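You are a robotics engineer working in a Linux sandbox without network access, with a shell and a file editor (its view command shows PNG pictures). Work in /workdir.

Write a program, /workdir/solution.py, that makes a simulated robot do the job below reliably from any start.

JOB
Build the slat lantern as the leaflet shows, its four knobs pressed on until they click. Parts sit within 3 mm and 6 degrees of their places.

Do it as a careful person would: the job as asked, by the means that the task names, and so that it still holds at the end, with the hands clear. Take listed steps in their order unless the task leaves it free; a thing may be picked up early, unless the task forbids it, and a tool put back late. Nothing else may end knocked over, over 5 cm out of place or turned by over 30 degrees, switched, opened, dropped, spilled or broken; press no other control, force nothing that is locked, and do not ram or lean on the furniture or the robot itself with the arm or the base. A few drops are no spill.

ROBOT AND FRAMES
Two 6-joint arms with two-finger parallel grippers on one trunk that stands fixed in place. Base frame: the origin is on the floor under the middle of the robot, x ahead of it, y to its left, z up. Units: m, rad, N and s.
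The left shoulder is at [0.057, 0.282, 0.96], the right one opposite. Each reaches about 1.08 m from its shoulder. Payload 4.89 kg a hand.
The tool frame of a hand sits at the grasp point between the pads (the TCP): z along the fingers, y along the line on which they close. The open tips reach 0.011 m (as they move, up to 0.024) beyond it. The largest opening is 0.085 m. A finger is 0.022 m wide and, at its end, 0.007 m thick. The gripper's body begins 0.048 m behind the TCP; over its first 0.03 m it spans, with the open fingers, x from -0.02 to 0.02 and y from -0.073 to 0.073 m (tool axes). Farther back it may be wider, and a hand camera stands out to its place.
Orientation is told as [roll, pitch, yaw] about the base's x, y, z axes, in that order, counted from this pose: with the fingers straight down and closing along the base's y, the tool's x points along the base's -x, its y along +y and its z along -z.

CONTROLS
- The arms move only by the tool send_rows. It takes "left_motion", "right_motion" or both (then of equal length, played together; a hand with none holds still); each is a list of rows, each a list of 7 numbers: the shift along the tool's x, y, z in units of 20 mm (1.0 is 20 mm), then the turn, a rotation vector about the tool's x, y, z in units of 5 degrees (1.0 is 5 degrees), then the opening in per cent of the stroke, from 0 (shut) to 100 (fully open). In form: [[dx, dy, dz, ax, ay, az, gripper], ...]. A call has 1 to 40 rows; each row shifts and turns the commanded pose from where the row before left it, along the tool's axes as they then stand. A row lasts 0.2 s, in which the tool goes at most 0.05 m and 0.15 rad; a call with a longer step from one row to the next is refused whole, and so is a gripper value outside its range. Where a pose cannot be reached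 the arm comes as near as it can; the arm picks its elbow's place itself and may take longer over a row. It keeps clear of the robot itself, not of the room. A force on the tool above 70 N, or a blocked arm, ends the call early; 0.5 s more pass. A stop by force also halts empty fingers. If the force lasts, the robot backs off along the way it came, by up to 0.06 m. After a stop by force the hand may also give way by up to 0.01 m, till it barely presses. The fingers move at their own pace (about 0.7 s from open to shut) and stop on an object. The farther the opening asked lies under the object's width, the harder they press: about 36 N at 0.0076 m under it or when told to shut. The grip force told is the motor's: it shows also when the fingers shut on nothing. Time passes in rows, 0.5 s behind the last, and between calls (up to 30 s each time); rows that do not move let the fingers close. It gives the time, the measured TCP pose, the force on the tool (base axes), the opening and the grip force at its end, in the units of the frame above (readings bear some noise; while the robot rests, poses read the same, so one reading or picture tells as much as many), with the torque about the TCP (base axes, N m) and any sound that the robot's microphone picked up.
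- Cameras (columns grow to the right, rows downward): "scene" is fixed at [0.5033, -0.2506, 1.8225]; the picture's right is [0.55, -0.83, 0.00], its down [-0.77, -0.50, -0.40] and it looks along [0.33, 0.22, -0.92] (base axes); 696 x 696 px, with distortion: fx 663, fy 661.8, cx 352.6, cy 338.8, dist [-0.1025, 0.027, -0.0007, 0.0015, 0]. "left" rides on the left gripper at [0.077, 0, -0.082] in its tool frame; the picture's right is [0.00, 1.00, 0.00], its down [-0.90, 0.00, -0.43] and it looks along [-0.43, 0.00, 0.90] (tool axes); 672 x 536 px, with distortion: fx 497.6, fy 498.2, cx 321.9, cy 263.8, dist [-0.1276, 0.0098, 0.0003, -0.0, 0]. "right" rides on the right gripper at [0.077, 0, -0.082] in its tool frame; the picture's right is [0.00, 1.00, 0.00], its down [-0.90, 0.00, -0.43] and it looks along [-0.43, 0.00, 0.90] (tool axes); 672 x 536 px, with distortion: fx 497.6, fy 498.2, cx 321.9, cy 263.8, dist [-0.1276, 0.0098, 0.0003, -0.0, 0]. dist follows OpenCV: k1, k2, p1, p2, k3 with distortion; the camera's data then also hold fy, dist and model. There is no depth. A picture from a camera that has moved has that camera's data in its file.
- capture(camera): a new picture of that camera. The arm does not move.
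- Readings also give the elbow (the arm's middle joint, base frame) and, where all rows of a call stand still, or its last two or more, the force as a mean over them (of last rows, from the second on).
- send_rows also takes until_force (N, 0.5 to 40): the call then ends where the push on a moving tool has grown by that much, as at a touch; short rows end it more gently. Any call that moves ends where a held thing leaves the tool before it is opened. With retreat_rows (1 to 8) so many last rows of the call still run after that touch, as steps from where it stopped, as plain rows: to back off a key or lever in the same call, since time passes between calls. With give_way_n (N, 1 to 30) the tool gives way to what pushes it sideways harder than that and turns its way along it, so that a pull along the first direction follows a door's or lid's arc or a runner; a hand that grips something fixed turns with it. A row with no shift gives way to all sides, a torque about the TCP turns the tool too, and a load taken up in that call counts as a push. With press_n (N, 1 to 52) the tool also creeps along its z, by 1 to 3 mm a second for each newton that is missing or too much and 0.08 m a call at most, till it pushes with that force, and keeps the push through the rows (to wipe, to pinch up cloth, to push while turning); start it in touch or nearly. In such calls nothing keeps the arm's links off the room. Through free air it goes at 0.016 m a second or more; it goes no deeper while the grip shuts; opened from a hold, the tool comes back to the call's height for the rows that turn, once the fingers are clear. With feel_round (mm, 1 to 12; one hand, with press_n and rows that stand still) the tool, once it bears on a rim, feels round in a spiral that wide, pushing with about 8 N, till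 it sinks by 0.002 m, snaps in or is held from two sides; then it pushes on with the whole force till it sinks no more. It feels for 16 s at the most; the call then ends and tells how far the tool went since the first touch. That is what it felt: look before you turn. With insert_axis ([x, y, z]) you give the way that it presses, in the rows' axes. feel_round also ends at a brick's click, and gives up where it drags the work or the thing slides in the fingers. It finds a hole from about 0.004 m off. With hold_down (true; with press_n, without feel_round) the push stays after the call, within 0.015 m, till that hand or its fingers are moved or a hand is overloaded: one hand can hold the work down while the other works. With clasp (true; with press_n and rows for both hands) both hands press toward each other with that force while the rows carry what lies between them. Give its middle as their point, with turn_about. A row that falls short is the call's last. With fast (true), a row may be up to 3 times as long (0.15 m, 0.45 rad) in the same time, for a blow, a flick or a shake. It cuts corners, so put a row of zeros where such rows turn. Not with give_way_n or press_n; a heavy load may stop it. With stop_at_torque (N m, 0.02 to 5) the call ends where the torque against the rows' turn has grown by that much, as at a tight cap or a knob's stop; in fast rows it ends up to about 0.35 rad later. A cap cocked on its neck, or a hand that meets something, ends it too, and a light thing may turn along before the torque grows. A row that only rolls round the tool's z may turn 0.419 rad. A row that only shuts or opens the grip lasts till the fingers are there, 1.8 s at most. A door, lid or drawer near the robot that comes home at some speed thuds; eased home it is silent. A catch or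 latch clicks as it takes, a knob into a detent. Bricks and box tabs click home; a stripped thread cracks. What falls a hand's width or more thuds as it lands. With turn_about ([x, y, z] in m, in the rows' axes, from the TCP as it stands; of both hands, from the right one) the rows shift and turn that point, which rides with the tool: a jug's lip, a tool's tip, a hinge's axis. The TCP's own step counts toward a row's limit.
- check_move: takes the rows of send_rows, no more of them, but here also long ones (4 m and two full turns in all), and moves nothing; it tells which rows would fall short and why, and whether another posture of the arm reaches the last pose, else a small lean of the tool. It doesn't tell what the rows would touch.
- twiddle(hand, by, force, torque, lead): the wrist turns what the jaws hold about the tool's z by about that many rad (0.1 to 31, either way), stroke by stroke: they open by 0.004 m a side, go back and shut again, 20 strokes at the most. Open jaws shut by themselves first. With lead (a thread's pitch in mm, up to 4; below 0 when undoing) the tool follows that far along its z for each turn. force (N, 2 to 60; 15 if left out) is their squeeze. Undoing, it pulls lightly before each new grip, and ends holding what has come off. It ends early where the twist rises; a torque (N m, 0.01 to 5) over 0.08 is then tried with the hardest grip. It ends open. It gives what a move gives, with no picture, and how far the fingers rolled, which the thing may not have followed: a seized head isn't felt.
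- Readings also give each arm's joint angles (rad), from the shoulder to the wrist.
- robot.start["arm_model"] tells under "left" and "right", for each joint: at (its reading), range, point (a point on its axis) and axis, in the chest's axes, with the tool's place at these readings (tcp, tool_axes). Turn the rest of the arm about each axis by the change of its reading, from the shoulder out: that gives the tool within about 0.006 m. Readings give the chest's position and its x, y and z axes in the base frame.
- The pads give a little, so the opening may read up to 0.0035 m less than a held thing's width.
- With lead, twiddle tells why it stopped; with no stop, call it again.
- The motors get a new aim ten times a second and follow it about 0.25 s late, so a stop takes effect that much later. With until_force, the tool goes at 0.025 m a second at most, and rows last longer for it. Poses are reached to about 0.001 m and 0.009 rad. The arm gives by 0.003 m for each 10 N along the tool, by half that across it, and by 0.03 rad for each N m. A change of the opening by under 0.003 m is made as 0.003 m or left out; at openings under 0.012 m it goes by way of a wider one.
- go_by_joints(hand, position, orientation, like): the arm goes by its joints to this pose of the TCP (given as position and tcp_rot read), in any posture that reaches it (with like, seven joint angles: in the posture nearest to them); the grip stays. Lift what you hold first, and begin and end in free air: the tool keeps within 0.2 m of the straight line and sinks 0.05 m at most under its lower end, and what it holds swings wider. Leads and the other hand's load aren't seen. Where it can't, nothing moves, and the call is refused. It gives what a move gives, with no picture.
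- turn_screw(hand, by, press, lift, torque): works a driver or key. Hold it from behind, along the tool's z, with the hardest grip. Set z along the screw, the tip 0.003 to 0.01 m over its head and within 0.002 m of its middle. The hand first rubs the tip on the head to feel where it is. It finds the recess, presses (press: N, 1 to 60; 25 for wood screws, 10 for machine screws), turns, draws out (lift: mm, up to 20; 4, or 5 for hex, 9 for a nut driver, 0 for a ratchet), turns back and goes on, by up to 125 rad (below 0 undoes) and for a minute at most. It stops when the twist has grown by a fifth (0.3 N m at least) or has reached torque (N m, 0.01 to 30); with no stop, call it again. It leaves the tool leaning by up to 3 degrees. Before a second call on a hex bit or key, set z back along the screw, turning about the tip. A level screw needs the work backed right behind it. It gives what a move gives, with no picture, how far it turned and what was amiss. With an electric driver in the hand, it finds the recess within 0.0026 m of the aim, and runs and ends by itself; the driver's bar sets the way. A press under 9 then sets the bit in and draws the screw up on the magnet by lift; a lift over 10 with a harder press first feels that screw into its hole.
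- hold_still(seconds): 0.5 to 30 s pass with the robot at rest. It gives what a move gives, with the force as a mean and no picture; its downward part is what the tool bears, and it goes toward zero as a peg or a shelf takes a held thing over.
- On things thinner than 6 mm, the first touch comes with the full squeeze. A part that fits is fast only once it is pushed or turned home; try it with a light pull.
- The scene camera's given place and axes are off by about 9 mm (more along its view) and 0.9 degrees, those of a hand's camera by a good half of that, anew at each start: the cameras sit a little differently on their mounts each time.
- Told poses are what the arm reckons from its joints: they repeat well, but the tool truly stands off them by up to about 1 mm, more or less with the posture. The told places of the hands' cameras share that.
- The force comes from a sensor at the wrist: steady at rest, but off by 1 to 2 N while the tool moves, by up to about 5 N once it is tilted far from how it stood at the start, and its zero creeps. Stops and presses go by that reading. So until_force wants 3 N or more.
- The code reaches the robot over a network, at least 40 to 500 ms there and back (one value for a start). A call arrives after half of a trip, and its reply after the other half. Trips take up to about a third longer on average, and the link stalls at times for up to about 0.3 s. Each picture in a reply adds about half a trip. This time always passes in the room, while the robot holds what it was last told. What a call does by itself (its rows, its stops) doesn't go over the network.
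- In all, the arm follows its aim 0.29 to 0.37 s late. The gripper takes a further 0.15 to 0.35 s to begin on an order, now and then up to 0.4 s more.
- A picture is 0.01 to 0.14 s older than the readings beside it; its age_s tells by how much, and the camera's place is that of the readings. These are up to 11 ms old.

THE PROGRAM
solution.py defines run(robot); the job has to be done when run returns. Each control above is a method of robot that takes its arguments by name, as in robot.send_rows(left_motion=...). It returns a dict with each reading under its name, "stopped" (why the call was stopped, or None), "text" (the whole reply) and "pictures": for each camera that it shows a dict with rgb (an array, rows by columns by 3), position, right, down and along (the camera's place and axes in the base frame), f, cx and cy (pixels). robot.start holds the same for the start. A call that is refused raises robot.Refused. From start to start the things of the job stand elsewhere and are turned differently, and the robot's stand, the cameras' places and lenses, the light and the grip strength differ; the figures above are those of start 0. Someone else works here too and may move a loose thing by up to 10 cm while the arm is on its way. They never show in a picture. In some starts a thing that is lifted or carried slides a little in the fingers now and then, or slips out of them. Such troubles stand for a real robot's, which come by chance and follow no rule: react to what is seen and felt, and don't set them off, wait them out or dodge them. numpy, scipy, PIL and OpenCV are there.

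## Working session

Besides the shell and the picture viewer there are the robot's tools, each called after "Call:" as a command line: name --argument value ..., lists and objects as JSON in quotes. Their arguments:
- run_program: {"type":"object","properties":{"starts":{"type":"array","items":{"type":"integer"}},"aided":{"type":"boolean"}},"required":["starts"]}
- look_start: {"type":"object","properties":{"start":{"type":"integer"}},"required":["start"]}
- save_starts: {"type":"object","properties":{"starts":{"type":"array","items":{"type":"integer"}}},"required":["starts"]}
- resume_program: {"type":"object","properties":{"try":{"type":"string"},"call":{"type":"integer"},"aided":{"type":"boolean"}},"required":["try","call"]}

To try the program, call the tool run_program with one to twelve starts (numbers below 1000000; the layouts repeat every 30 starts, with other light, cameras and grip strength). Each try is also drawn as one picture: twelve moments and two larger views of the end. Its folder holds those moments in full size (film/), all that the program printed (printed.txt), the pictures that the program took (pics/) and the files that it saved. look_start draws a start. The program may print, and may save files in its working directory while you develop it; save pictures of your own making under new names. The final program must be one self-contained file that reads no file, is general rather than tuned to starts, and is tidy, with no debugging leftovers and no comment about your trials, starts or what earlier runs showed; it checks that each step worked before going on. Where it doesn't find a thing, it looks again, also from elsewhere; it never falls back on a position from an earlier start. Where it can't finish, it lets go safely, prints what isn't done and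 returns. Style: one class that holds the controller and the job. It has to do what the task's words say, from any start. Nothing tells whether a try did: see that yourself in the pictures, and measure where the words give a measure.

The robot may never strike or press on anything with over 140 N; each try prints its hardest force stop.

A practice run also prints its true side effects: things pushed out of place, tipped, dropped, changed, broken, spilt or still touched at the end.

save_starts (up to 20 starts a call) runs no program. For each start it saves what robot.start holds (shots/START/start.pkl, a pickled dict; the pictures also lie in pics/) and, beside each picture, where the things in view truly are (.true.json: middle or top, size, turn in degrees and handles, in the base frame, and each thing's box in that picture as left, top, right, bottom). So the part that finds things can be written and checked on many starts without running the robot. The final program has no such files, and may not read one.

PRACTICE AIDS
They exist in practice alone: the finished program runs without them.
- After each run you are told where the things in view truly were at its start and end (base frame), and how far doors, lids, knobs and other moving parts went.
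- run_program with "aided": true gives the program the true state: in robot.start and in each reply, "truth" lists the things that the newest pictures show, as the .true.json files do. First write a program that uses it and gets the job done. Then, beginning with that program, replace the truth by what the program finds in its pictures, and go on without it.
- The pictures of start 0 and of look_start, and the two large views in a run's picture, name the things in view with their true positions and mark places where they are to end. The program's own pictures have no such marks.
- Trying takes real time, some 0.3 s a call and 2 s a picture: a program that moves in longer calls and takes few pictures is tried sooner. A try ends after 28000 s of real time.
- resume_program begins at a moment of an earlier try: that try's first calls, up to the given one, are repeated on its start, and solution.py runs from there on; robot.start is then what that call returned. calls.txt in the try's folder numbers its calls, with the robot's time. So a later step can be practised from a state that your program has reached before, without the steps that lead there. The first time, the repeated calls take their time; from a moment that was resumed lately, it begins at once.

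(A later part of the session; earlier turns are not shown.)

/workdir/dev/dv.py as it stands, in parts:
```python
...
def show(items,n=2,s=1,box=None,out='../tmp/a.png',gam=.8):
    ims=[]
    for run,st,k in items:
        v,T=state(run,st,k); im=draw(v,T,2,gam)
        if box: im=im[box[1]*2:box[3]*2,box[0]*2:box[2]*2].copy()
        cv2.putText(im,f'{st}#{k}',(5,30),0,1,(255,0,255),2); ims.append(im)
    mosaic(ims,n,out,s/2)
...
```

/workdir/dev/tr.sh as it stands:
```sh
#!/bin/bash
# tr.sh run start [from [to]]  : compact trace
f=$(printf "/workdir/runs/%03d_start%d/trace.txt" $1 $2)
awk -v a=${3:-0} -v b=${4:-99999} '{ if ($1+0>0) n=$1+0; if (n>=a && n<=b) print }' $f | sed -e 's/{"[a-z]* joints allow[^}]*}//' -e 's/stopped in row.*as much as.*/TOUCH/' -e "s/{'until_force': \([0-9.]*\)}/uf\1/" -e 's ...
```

Call:
run_program --starts '[5,6,7,8,10,12,13,14]'

```text
start 5: the program ran to its end; ended at 1095 s after 682 calls; force stops 0; side effects: none; picture: runs/012_start5/film.png
truly, at the start (base frame, m): lantern base middle [0.863, -0.064, 0.754], turned 17.0 degrees; candle dish middle [0.794, -0.37, 0.75], turned -4.0 degrees; pillar candle middle [0.66, -0.479, 0.775], turned -86.0 degrees; corner post middle [0.846, -0.275, 0.83], turned -101.0 degrees; corner post middle [0.725, -0.251, 0.83], turned -11.0 degrees; door post middle [0.907, -0.287, 0.83], turned -101.0 degrees; door post middle [0.786, -0.263, 0.83], turned 79.0 degrees; red slat middle [0.823, 0.143, 0.765], turned -86.0 degrees; red slat middle [0.699, 0.133, 0.765], turned -86.0 degrees; red slat middle [0.916, 0.15, 0.765], turned -86.0 degrees; yellow slat middle [0.761, 0.138, 0.765], turned -86.0 degrees; yellow slat middle [0.947, 0.153, 0.765], turned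 -86.0 degrees; yellow slat middle [0.854, 0.145, 0.765], turned -86.0 degrees; teal slat middle [0.73, 0.136, 0.765], turned -86.0 degrees; teal slat middle [0.885, 0.148, 0.765], turned -86.0 degrees; teal slat middle [0.792, 0.141, 0.765], turned -86.0 degrees
truly, at the end (base frame, m): lantern base middle [0.713, -0.041, 0.754], turned 17.0 degrees; candle dish middle [0.712, -0.041, 0.773], turned 13.0 degrees; pillar candle middle [0.712, -0.041, 0.803], turned -55.0 degrees; corner post middle [0.749, 0.028, 0.832], turned -162.0 degrees; corner post middle [0.782, -0.077, 0.832], turned 107.0 degrees; door post middle [0.644, -0.005, 0.832], turned 17.0 degrees; door post middle [0.676, -0.11, 0.832], turned 17.0 degrees; red slat middle [0.765, -0.025, 0.787], turned -73.0 degrees; red slat middle [0.729, -0.093, 0.787], turned -163.0 degrees; red slat middle [0.697, 0.012, 0.787], turned 17.0 degrees; yellow slat middle [0.729, -0.094, 0.826], turned 17.0 degrees; yellow slat middle [0.766, -0.025, 0.826], turned -73.0 degrees; teal slat middle [0.729, -0.093, 0.865], turned 17.0 degrees; teal slat middle [0.765, -0.025, 0.865], turned -73.0 degrees; lantern top middle [0.713, -0.041, 0.917], turned -73.0 degrees; post knob middle [0.644, -0.005, 0.912], turned 178.0 degrees
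t850 looking for the knob
end t1095 calls 682 pics 171 cpu 58

start 6: the program ran to its end; ended at 664 s after 403 calls; force stops 0; side effects: lantern slat teal is still touched; picture: runs/012_start6/film.png
truly, at the start (base frame, m): lantern base middle [0.895, -0.064, 0.754], turned -17.0 degrees; candle dish middle [0.967, -0.311, 0.75], turned 35.0 degrees; pillar candle middle [0.743, -0.096, 0.775], turned 48.0 degrees; corner post middle [0.841, -0.213, 0.83], turned -86.0 degrees; corner post middle [0.717, -0.222, 0.83], turned 4.0 degrees; door post middle [0.903, -0.209, 0.83], turned -86.0 degrees; door post middle [0.779, -0.218, 0.83], turned 94.0 degrees; red slat middle [0.802, 0.143, 0.765], turned -78.0 degrees; red slat middle [0.681, 0.116, 0.765], turned -78.0 degrees; red slat middle [0.893, 0.163, 0.765], turned -78.0 degrees; yellow slat middle [0.742, 0.13, 0.765], turned -78.0 degrees; yellow slat middle [0.924, 0.169, 0.765], turned -78.0 degrees; yellow slat middle [0.833, 0.15, 0.765], turned -78.0 degrees; teal slat middle [0.712, 0.123, 0.765], turned -78.0 degrees; teal slat middle [0.863, 0.156, 0.765], turned -78.0 degrees; teal slat middle [0.772, 0.136, 0.765], turned -78.0 degrees
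truly, at the end (base frame, m): lantern base middle [0.715, -0.042, 0.754], turned -26.0 degrees; candle dish middle [0.714, -0.043, 0.773], turned 54.0 degrees; pillar candle middle [0.714, -0.043, 0.803], turned 52.0 degrees; corner post middle [0.789, -0.017, 0.832], turned 154.0 degrees; corner post middle [0.74, -0.116, 0.832], turned 64.0 degrees; door post middle [0.689, 0.031, 0.832], turned -26.0 degrees; door post middle [0.641, -0.067, 0.832], turned -26.0 degrees; red slat middle [0.764, -0.066, 0.787], turned -117.0 degrees; red slat middle [0.69, -0.091, 0.787], turned -26.0 degrees; red slat middle [0.739, 0.007, 0.787], turned -26.0 degrees; yellow slat middle [0.69, -0.092, 0.826], turned -26.0 degrees; yellow slat middle [0.739, 0.008, 0.826], turned -26.0 degrees; yellow slat middle [0.765, -0.066, 0.826], turned -117.0 degrees; teal slat middle [0.712, 0.123, 0.765], turned -78.0 degrees; teal slat middle [0.862, 0.157, 0.77], turned -78.0 degrees; teal slat middle [0.772, 0.136, 0.765], turned -78.0 degrees
t106 looking for the base
t663 CRASH ['install', 'bring', 'carry', 'take', 'glide', 'send'] RuntimeError('the teal slat has left the fingers')
end t663 calls 402 pics 109 cpu 34

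start 7: the program ran to its end; ended at 484 s after 266 calls; force stops 0; side effects: lantern slat red is still touched; picture: runs/012_start7/film.png
truly, at the start (base frame, m): lantern base middle [0.888, -0.135, 0.754], turned -175.0 degrees; candle dish middle [0.723, -0.388, 0.75], turned -78.0 degrees; pillar candle middle [0.835, -0.563, 0.775], turned -30.0 degrees; corner post middle [0.858, -0.275, 0.83], turned -80.0 degrees; corner post middle [0.736, -0.297, 0.83], turned 10.0 degrees; door post middle [0.919, -0.264, 0.83], turned -80.0 degrees; door post middle [0.797, -0.286, 0.83], turned 100.0 degrees; red slat middle [0.8, 0.048, 0.765], turned -92.0 degrees; red slat middle [0.676, 0.052, 0.765], turned -92.0 degrees; red slat middle [0.893, 0.045, 0.765], turned -92.0 degrees; yellow slat middle [0.738, 0.05, 0.765], turned -92.0 degrees; yellow slat middle [0.924, 0.044, 0.765], turned -92.0 degrees; yellow slat middle [0.831, 0.047, 0.765], turned -92.0 degrees; teal slat middle [0.707, 0.051, 0.765], turned -92.0 degrees; teal slat middle [0.862, 0.046, 0.765], turned -92.0 degrees; teal slat middle [0.769, 0.049, 0.765], turned -92.0 degrees
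truly, at the end (base frame, m): lantern base middle [0.698, -0.105, 0.754], turned -175.0 degrees; candle dish middle [0.698, -0.106, 0.773], turned -28.0 degrees; pillar candle middle [0.698, -0.106, 0.803], turned 5.0 degrees; corner post middle [0.749, -0.046, 0.832], turned -175.0 degrees; corner post middle [0.758, -0.155, 0.832], turned 95.0 degrees; door post middle [0.648, -0.165, 0.832], turned 5.0 degrees; red slat middle [0.8, 0.047, 0.77], turned -92.0 degrees; red slat middle [0.676, 0.052, 0.765], turned -92.0 degrees; red slat middle [0.694, -0.051, 0.787], turned 5.0 degrees; yellow slat middle [0.738, 0.05, 0.765], turned -92.0 degrees; yellow slat middle [0.924, 0.044, 0.765], turned -92.0 degrees; yellow slat middle [0.831, 0.047, 0.765], turned -92.0 degrees; teal slat middle [0.707, 0.051, 0.765], turned -92.0 degrees; teal slat middle [0.862, 0.046, 0.765], turned -92.0 degrees; teal slat middle [0.769, 0.049, 0.765], turned -92.0 degrees; lantern top middle [0.848, 0.25, 0.769], turned -48.0 degrees
t482 CRASH ['install', 'bring', 'carry', 'take', 'glide', 'send'] RuntimeError('the red slat has left the fingers')
end t482 calls 265 pics 71 cpu 25

start 8: the program ran to its end; ended at 983 s after 630 calls; force stops 0; side effects: none; picture: runs/012_start8/film.png
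truly, at the start (base frame, m): lantern base middle [0.81, 0.088, 0.754], turned 84.0 degrees; candle dish middle [0.998, 0.066, 0.75], turned -98.0 degrees; pillar candle middle [0.651, -0.118, 0.775], turned 171.0 degrees; corner post middle [0.865, -0.097, 0.83], turned -82.0 degrees; corner post middle [0.742, -0.115, 0.83], turned 8.0 degrees; door post middle [0.926, -0.088, 0.83], turned -82.0 degrees; door post middle [0.803, -0.106, 0.83], turned 98.0 degrees; red slat middle [0.788, 0.247, 0.765], turned -89.0 degrees; red slat middle [0.664, 0.245, 0.765], turned -89.0 degrees; red slat middle [0.881, 0.249, 0.765], turned -89.0 degrees; yellow slat middle [0.726, 0.246, 0.765], turned -89.0 degrees; yellow slat middle [0.912, 0.249, 0.765], turned -89.0 degrees; yellow slat middle [0.819, 0.248, 0.765], turned -89.0 degrees; teal slat middle [0.695, 0.246, 0.765], turned -89.0 degrees; teal slat middle [0.85, 0.248, 0.765], turned -89.0 degrees; teal slat middle [0.757, 0.247, 0.765], turned -89.0 degrees
truly, at the end (base frame, m): lantern base middle [0.704, 0.029, 0.754], turned 86.0 degrees; candle dish middle [0.703, 0.029, 0.773], turned -101.0 degrees; pillar candle middle [0.703, 0.029, 0.803], turned -178.0 degrees; corner post middle [0.645, -0.023, 0.832], turned -4.0 degrees; corner post middle [0.755, -0.029, 0.832], turned 86.0 degrees; door post middle [0.652, 0.087, 0.832], turned -94.0 degrees; red slat middle [0.7, -0.026, 0.787], turned -3.0 degrees; red slat middle [0.649, 0.033, 0.787], turned -94.0 degrees; red slat middle [0.759, 0.025, 0.787], turned -93.0 degrees; yellow slat middle [0.649, 0.032, 0.826], turned -94.0 degrees; yellow slat middle [0.759, 0.025, 0.826], turned -93.0 degrees; yellow slat middle [0.7, -0.026,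 0.826], turned -4.0 degrees; teal slat middle [0.759, 0.025, 0.865], turned -94.0 degrees; teal slat middle [0.7, -0.026, 0.865], turned -4.0 degrees; lantern top middle [0.704, 0.029, 0.917], turned 176.0 degrees; post knob middle [0.645, -0.023, 0.912], turned -25.0 degrees
end t983 calls 630 pics 156 cpu 53

start 10: the program ran to its end; ended at 703 s after 428 calls; force stops 0; side effects: none; picture: runs/012_start10/film.png
truly, at the start (base frame, m): lantern base middle [0.776, -0.046, 0.754], turned -118.0 degrees; candle dish middle [0.757, -0.377, 0.75], turned 68.0 degrees; pillar candle middle [0.986, -0.104, 0.775], turned -71.0 degrees; corner post middle [0.81, -0.215, 0.83], turned -90.0 degrees; corner post middle [0.686, -0.215, 0.83], turned 0.0 degrees; door post middle [0.872, -0.216, 0.83], turned -90.0 degrees; door post middle [0.748, -0.215, 0.83], turned 90.0 degrees; red slat middle [0.826, 0.186, 0.765], turned -89.0 degrees; red slat middle [0.702, 0.183, 0.765], turned -89.0 degrees; red slat middle [0.919, 0.188, 0.765], turned -89.0 degrees; yellow slat middle [0.764, 0.184, 0.765], turned -89.0 degrees; yellow slat middle [0.95, 0.188, 0.765], turned -89.0 degrees; yellow slat middle [0.857, 0.186, 0.765], turned -89.0 degrees; teal slat middle [0.733, 0.184, 0.765], turned -89.0 degrees; teal slat middle [0.888, 0.187, 0.765], turned -89.0 degrees; teal slat middle [0.795, 0.185, 0.765], turned -89.0 degrees
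truly, at the end (base frame, m): lantern base middle [0.717, -0.015, 0.754], turned -119.0 degrees; candle dish middle [0.716, -0.015, 0.773], turned 99.0 degrees; pillar candle middle [0.717, -0.015, 0.803], turned -70.0 degrees; corner post middle [0.792, 0.006, 0.832], turned 151.0 degrees; corner post middle [0.737, -0.089, 0.832], turned 60.0 degrees; door post middle [0.695, 0.06, 0.832], turned -29.0 degrees; door post middle [0.641, -0.036, 0.832], turned -29.0 degrees; red slat middle [0.764, -0.041, 0.787], turned 60.0 degrees; red slat middle [0.689, -0.062, 0.787], turned -29.0 degrees; red slat middle [0.744, 0.033, 0.787], turned -29.0 degrees; yellow slat middle [0.689, -0.062, 0.826], turned -29.0 degrees; yellow slat middle [0.743, 0.033, 0.826], turned -29.0 degrees; yellow slat middle [0.765, -0.041, 0.826], turned 61.0 degrees; teal slat middle [0.744, 0.033, 0.865], turned -29.0 degrees; teal slat middle [0.765, -0.042, 0.865], turned 61.0 degrees; lantern top middle [0.836, 0.391, 0.769], turned 87.0 degrees
t702 CRASH ['run', 'build', 'install', 'bring', 'carry', 'sits'] RuntimeError('the teal slat is not seen in the back grooves')
end t702 calls 427 pics 114 cpu 39

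start 12: the program ran to its end; ended at 331 s after 235 calls; force stops 0; side effects: none; picture: runs/012_start12/film.png
truly, at the start (base frame, m): lantern base middle [0.743, -0.063, 0.754], turned 85.0 degrees; candle dish middle [0.922, -0.15, 0.75], turned 122.0 degrees; pillar candle middle [0.734, -0.568, 0.775], turned -63.0 degrees; corner post middle [0.857, -0.31, 0.83], turned -110.0 degrees; corner post middle [0.741, -0.267, 0.83], turned -20.0 degrees; door post middle [0.916, -0.331, 0.83], turned -110.0 degrees; door post middle [0.799, -0.288, 0.83], turned 70.0 degrees; red slat middle [0.782, 0.128, 0.765], turned -93.0 degrees; red slat middle [0.659, 0.133, 0.765], turned -93.0 degrees; red slat middle [0.875, 0.123, 0.765], turned -93.0 degrees; yellow slat middle [0.72, 0.13, 0.765], turned -93.0 degrees; yellow slat middle [0.906, 0.122, 0.765], turned -93.0 degrees; yellow slat middle [0.813, 0.126, 0.765], turned -93.0 degrees; teal slat middle [0.689, 0.132, 0.765], turned -93.0 degrees; teal slat middle [0.844, 0.125, 0.765], turned -93.0 degrees; teal slat middle [0.751, 0.129, 0.765], turned -93.0 degrees
truly, at the end (base frame, m): lantern base middle [0.702, -0.056, 0.754], turned 85.0 degrees; candle dish middle [0.701, -0.056, 0.773], turned 132.0 degrees; pillar candle middle [0.701, -0.057, 0.803], turned -8.0 degrees; corner post middle [0.761, -0.006, 0.832], turned 175.0 degrees; corner post middle [0.752, -0.115, 0.832], turned 86.0 degrees; door post middle [0.916, -0.331, 0.83], turned -110.0 degrees; door post middle [0.642, -0.106, 0.832], turned -5.0 degrees; red slat middle [0.782, 0.128, 0.765], turned -93.0 degrees; red slat middle [0.659, 0.133, 0.765], turned -93.0 degrees; red slat middle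 [0.875, 0.123, 0.765], turned -93.0 degrees; yellow slat middle [0.72, 0.13, 0.765], turned -93.0 degrees; yellow slat middle [0.906, 0.122, 0.765], turned -93.0 degrees; yellow slat middle [0.813, 0.126, 0.765], turned -93.0 degrees; teal slat middle [0.689, 0.132, 0.765], turned -93.0 degrees; teal slat middle [0.844, 0.125, 0.765], turned -93.0 degrees; teal slat middle [0.751, 0.129, 0.765], turned -93.0 degrees
t330 CRASH ['run', 'build', 'install', 'bring', 'carry', 'sits'] RuntimeError('the door post is not seen in the front right socket')
end t330 calls 234 pics 59 cpu 23

start 13: the program ran to its end; ended at 490 s after 272 calls; force stops 0; side effects: none; picture: runs/012_start13/film.png
truly, at the start (base frame, m): lantern base middle [0.809, -0.13, 0.754], turned -85.0 degrees; candle dish middle [0.86, -0.369, 0.75], turned 68.0 degrees; pillar candle middle [0.914, -0.457, 0.775], turned 134.0 degrees; corner post middle [0.851, -0.27, 0.83], turned -84.0 degrees; corner post middle [0.728, -0.283, 0.83], turned 6.0 degrees; door post middle [0.913, -0.264, 0.83], turned -84.0 degrees; door post middle [0.79, -0.276, 0.83], turned 96.0 degrees; red slat middle [0.797, 0.033, 0.765], turned -94.0 degrees; red slat middle [0.674, 0.041, 0.765], turned -94.0 degrees; red slat middle [0.89, 0.027, 0.765], turned -94.0 degrees; yellow slat middle [0.735, 0.037, 0.765], turned -94.0 degrees; yellow slat middle [0.921, 0.025, 0.765], turned -94.0 degrees; yellow slat middle [0.828, 0.031, 0.765], turned -94.0 degrees; teal slat middle [0.705, 0.039, 0.765], turned -94.0 degrees; teal slat middle [0.859, 0.029, 0.765], turned -94.0 degrees; teal slat middle [0.766, 0.035, 0.765], turned -94.0 degrees
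truly, at the end (base frame, m): lantern base middle [0.7, -0.122, 0.754], turned -84.0 degrees; candle dish middle [0.699, -0.122, 0.773], turned 88.0 degrees; pillar candle middle [0.699, -0.122, 0.803], turned 169.0 degrees; corner post middle [0.748, -0.059, 0.833], turned -174.0 degrees; corner post middle [0.76, -0.175, 0.832], turned 96.0 degrees; door post middle [0.651, -0.182, 0.832], turned -84.0 degrees; door post middle [0.64, -0.073, 0.832], turned 7.0 degrees; red slat middle [0.754, -0.117, 0.818], turned -85.0 degrees; red slat middle [0.674, 0.041, 0.765], turned -94.0 degrees; red slat middle [0.694, -0.067, 0.788], turned 7.0 degrees; yellow slat middle [0.735, 0.037, 0.765], turned -94.0 degrees; yellow slat middle [0.921, 0.025, 0.765], turned -94.0 degrees; yellow slat middle [0.828, 0.031, 0.765], turned -94.0 degrees; teal slat middle [0.705, 0.039, 0.765], turned -94.0 degrees; teal slat middle [0.859, 0.029, 0.765], turned -94.0 degrees; teal slat middle [0.766, 0.035, 0.765], turned -94.0 degrees
t487 CRASH ['run', 'build', 'install', 'bring', 'carry', 'sits'] RuntimeError('the red slat is not seen in the back grooves')
end t487 calls 271 pics 70 cpu 29

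start 14: the program ran to its end; ended at 372 s after 233 calls; force stops 0; side effects: none; picture: runs/012_start14/film.png
truly, at the start (base frame, m): lantern base middle [0.81, -0.059, 0.754], turned -84.0 degrees; candle dish middle [0.646, -0.214, 0.75], turned -31.0 degrees; pillar candle middle [0.802, -0.31, 0.775], turned -11.0 degrees; corner post middle [0.871, -0.206, 0.83], turned -89.0 degrees; corner post middle [0.747, -0.207, 0.83], turned 1.0 degrees; door post middle [0.933, -0.205, 0.83], turned -89.0 degrees; door post middle [0.809, -0.207, 0.83], turned 91.0 degrees; red slat middle [0.862, 0.106, 0.765], turned -92.0 degrees; red slat middle [0.738, 0.11, 0.765], turned -92.0 degrees; red slat middle [0.955, 0.102, 0.765], turned -92.0 degrees; yellow slat middle [0.8, 0.108, 0.765], turned -92.0 degrees; yellow slat middle [0.986, 0.101, 0.765], turned -92.0 degrees; yellow slat middle [0.893, 0.105, 0.765], turned -92.0 degrees; teal slat middle [0.769, 0.109, 0.765], turned -92.0 degrees; teal slat middle [0.924, 0.104, 0.765], turned -92.0 degrees; teal slat middle [0.831, 0.107, 0.765], turned -92.0 degrees
truly, at the end (base frame, m): lantern base middle [0.699, -0.061, 0.754], turned -81.0 degrees; candle dish middle [0.699, -0.061, 0.773], turned -10.0 degrees; pillar candle middle [0.699, -0.06, 0.803], turned 13.0 degrees; corner post middle [0.745, 0.002, 0.832], turned -171.0 degrees; corner post middle [0.761, -0.107, 0.832], turned 99.0 degrees; door post middle [0.636, -0.015, 0.832], turned 9.0 degrees; door post middle [0.653, -0.123, 0.832], turned 8.0 degrees; red slat middle [0.772, 0.136, 0.765], turned -92.0 degrees; red slat middle [0.647, 0.141, 0.765], turned -92.0 degrees; red slat middle [0.864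, 0.132, 0.765], turned -92.0 degrees; yellow slat middle [0.71, 0.138, 0.765], turned -92.0 degrees; yellow slat middle [0.896, 0.132, 0.765], turned -92.0 degrees; yellow slat middle [0.803, 0.135, 0.765], turned -92.0 degrees; teal slat middle [0.679, 0.139, 0.765], turned -92.0 degrees; teal slat middle [0.834, 0.134, 0.765], turned -92.0 degrees; teal slat middle [0.741, 0.137, 0.765], turned -92.0 degrees
t195 the corner post has slid in the fingers
t371 CRASH ['install', 'bring', 'carry', 'take', 'glide', 'send'] RuntimeError('the red slat has left the fingers')
end t371 calls 232 pics 65 cpu 25
```

```bash
cd /workdir/dev; for s in 6 7 14; do ./tr.sh 12 $s | grep -v "^ *File\|^ *self\|~~\|^$" | grep -B3 "LOOK.* left $\|LOOK.* left" | tail -0; W=260 ./tr.sh 12 $s | grep "take r\|shut_on" | tail -2; done; ./tr.sh 12 10 426 427; ./tr.sh 12 12 233 234;  ./tr.sh 12 13 252 271; ./tr.sh 12 14 | grep -B3 -A3 "has slid"
```

```text
399 t661 L take/shut_on/set_opening r1 p [861.0,164.0,792.4] F [0.6,-0.1,0.4] w 5.9 
400 t663 L take r5 p [861.5,164.0,815.3] F [1.0,-0.4,2.3] w 0.0 
262 t480 R take/shut_on/set_opening r1 p [799.7,38.9,792.2] F [1.0,0.1,0.3] w 6.0 
263 t482 R take r5 p [799.6,39.0,815.7] F [0.7,-0.5,1.7] w 0.0 
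229 t369 L take/shut_on/set_opening r1 p [865.6,141.3,793.3] F [0.4,-0.8,0.1] w 5.9 
230 t371 L take r5 p [865.2,141.2,815.7] F [0.7,-0.7,-0.9] w 0.0 stopped in row 5 (left hand): the held thing left the tool; the commanded pose is now the measured one {'stopped in row 5 (left hand)': 'the held thing left the tool; the commanded pose is now th
426 LOOK#112 left 
427 LOOK#113 right 
.py",line 1448,in bring
 if self.carry(part,seats()):
 ~~~~~~~~~~^^^^^^^^^^^^^^^
 File "solution.py",line 1425,in carry
 return self.sits(way.arm,part,way.seat)
 ~~~~~~~~~^^^^^^^^^^^^^^^^^^^^^^^^^
 File "solution.py",line 1439,in sits
 raise RuntimeError(f"the {part.name} is not seen in {place.title}")
RuntimeError: the teal slat is not seen in the back grooves

PRINT CRASH ['run','build','install','bring','carry','sits'] RuntimeError('the teal slat is not seen in the back grooves')
233 LOOK#57 left 
234 LOOK#58 right 
line 1448,in bring
 if self.carry(part,seats()):
 ~~~~~~~~~~^^^^^^^^^^^^^^^
 File "solution.py",line 1425,in carry
 return self.sits(way.arm,part,way.seat)
 ~~~~~~~~~^^^^^^^^^^^^^^^^^^^^^^^^^
 File "solution.py",line 1439,in sits
 raise RuntimeError(f"the {part.name} is not seen in {place.title}")
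RuntimeError: the door post is not seen in the front right socket

PRINT CRASH ['run','build','install','bring','carry','sits'] RuntimeError('the door post is not seen in the front right socket')
252 t455 R put/steer r8 p [752.2,-114.1,976.5] F [0.2,0.2,-0.2] w 6.0 
253 t457 R put/steer r2 p [752.2,-114.1,976.5] F [0.2,0.1,-0.1] w 6.0 
254 t458 R put/steer r2 p [752.2,-114.1,976.5] F [0.1,0.2,-0.1] w 6.0 
255 t459 R put/steer r2 p [753.4,-113.6,975.4] F [0.0,0.5,0.0] w 6.0 
256 t462 R put r9 uf4.0 p [753.3,-114.7,947.1] F [0.1,0.5,0.4] w 6.0 
257 LOOK#66 right put
 refit base d [-0.06,0.47,0.1] [0.0,0.04,-0.01] sup 0.70/792 0.70/792
 refit corner post d [-0.0,0.0,0.0] [0.0,0.0,0.0] sup 1.00/2 0.55/11
 refit corner post d [-0.12,0.13,0.06] [0.06,0.06,0.01] sup 0.95/131
258 t465 R put/steer r2 p [752.3,-114.2,947.2] F [0.1,0.3,0.3] w 6.0 
259 t466 R put/steer r2 p [752.2,-114.2,947.1] F [0.2,0.4,0.3] w 6.0 
260 t467 R put/steer r2 p [753.6,-114.2,946.9] F [-0.3,0.6,0.5] w 6.0 
261 t469 R put/steer r2 p [753.6,-114.2,946.9] F [-0.2,0.5,0.6] w 6.0 
262 t471 R put/lower/meets r5 uf4.0 p [753.1,-113.4,940.1] F [0.3,0.5,0.4] w 6.0 
263 t475 R put/lower/meets r21 uf4.0 p [753.6,-114.0,863.6] F [0.2,-0.9,-0.1] w 6.0 TOUCH {'TOUCH
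264 t477 R put/lower/meets r6 uf4.0 p [753.5,-114.0,854.4] F [0.0,-1.4,0.8] w 6.0 TOUCH {'TOUCH
265 t479 R put/lower/meets r7 uf4.0 p [753.1,-114.5,846.1] F [0.4,-1.3,0.7] w 6.0 TOUCH {'TOUCH
266 t481 R put/let_go/set_opening r1 p [752.9,-114.2,846.1] F [0.5,0.5,0.5] w 18.0 
267 t483 R put/let_go/back_off r7 p [750.7,-92.8,912.8] F [0.3,0.5,-0.1] w 18.0 
268 t487 R sits/peer/travel r13 p [728.9,-115.0,991.2] F [0.0,0.3,0.1] w 18.0 
269 LOOK#67 right sits/peer
 refit base d [-0.0,-0.0,0.0] [0.0,0.0,0.0] sup 0.41/1161 0.46/1166
 refit red slat d [0.0,0.0,0.0] [0.0,0.0,0.0] sup 0.24/87 0.37/88
270 LOOK#68 left 
271 LOOK#69 right 
n.py",line 1448,in bring
 if self.carry(part,seats()):
 ~~~~~~~~~~^^^^^^^^^^^^^^^
 File "solution.py",line 1425,in carry
 return self.sits(way.arm,part,way.seat)
 ~~~~~~~~~^^^^^^^^^^^^^^^^^^^^^^^^^
 File "solution.py",line 1439,in sits
 raise RuntimeError(f"the {part.name} is not seen in {place.title}")
RuntimeError: the red slat is not seen in the back grooves

PRINT CRASH ['run','build','install','bring','carry','sits'] RuntimeError('the red slat is not seen in the back grooves')
118 t195 R take r6 p [871.7,-206.0,905.1] F [-0.2,0.1,-0.2] w 24.0 
119 LOOK#34 right take
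 check_load corner post d [-0.88,-1.22,-27.92] [-0.33,-0.04,0.23] sup 0.26/80 0.46/78 0.55/78 0.96/77
PRINT the corner post has slid in the fingers
120 t198 R take r11 uf4.0 p [871.6,-206.0,905.1] F [-0.1,0.0,0.0] w 24.0 TOUCH {'TOUCH
121 t199 R take/let_go/set_opening r1 p [871.7,-206.0,905.1] F [0.3,0.4,-0.8] w 40.0 
122 t201 R take/let_go/back_off r7 p [871.5,-205.9,974.9] F [0.6,0.3,-0.6] w 40.0 
```

```bash
cd /workdir/dev && ./tr.sh 12 10 423 425; ./tr.sh 12 12 230 232; ./tr.sh 12 13 249 251; ./tr.sh 12 13 | grep "door post d" | head -16; python -c "
from dv import *
show([(12,10,111),(12,12,56),(12,13,65),(12,13,67)],2,1.05)
"
```

```text
423 t698 L put/let_go/back_off r7 p [760.7,-48.1,966.3] F [0.8,0.8,-1.3] w 18.0 
424 t702 L sits/peer/travel r15 p [742.9,-30.3,989.9] F [0.8,0.6,0.5] w 18.0 
425 LOOK#111 left sits/peer
 refit base d [0.49,-1.0,-0.15] [-0.03,-0.0,-0.01] sup 0.75/1280 0.75/1283
 refit teal slat d [-0.08,1.34,2.88] [-0.36,-0.07,-0.06] sup 1.00/113
230 t328 R put/let_go/back_off r7 p [641.7,-106.0,951.2] F [0.2,0.0,0.5] w 39.9 
231 t330 R sits/peer/travel r8 p [697.6,-64.3,991.5] F [-0.4,-0.4,0.9] w 39.9 
232 LOOK#56 right sits/peer
 refit base d [0.03,0.33,-0.7] [-0.02,0.02,-0.07] sup 0.89/1040
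 refit door post d [-0.02,0.3,-2.73] [0.11,-0.04,-0.32] sup 0.96/130
249 LOOK#64 right take
 check_load red slat d [-0.41,0.18,0.11] [-0.1,0.08,0.26] sup 0.89/31
250 t449 R put/travel r16 p [753.8,-127.0,965.6] F [-0.3,0.0,0.9] w 6.0 
251 LOOK#65 right put
 check_load red slat d [-0.45,6.05,-7.98] [17.76,1.58,-0.05] sup 0.57/31 0.62/30 0.49/26 0.39/29 0.39/29 0.59/31 0.42/41 0.35/41 0.23/45 0.62/27 0.48/26 0.60/37 0.60/37 0
 refit base d [-0.55,0.51,-0.08] [-0.02,0.12,0.12] sup 0.73/959 0.72/959
 refit corner post d [-0.14,0.0,0.01] [0.02,-0.01,0.07] sup 0.98/36
 refit corner post d [-0.19,0.34,0.0] [0.15,0.08,-0.66] sup 0.90/154
 refit door post d [0.21,-0.21,0.11] [-0.1,-0.1,-0.53] sup 0.86/198
 refit door post d [0.0,-0.07,-0.05] [0.09,-0.0,0.18] sup 0.78/197
 refit door post d [-0.02,0.01,0.08] [0.09,0.01,-0.09] sup 0.84/191
 check_load door post d [-0.02,0.1,-0.08] [-0.0,0.19,0.0] sup 0.86/64
 check_load door post d [-0.07,-0.17,0.28] [-0.07,-0.15,-0.03] sup 0.85/65
 refit door post d [-0.01,-0.14,0.07] [-0.04,0.13,0.71] sup 0.82/218
 refit door post d [0.0,-0.0,0.0] [-0.0,-0.0,0.05] sup 0.82/218
 refit door post d [0.11,-0.03,0.11] [-0.01,-0.11,-0.1] sup 0.94/204
 refit door post d [0.12,0.09,0.04] [0.05,-0.09,0.13] sup 0.79/202
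 refit door post d [-0.07,-0.06,0.15] [-0.04,0.16,-0.21] sup 0.80/188
 check_load door post d [0.02,0.19,0.19] [-0.19,-0.18,-0.04] sup 0.75/69
 check_load door post d [0.03,0.14,0.09] [0.08,0.01,-0.05] sup 0.71/66
 check_load door post d [-0.14,0.1,0.01] [0.08,0.05,-0.04] sup 0.67/67 0.63/68
 refit door post d [0.04,-0.14,0.43] [-0.01,0.18,-0.08] sup 0.75/159
 refit door post d [-0.07,-0.14,0.0] [-0.08,0.03,-0.46] sup 0.82/245
 refit door post d [-0.0,-0.0,0.01] [-0.0,0.0,-0.02] sup 0.75/159 0.75/159
```

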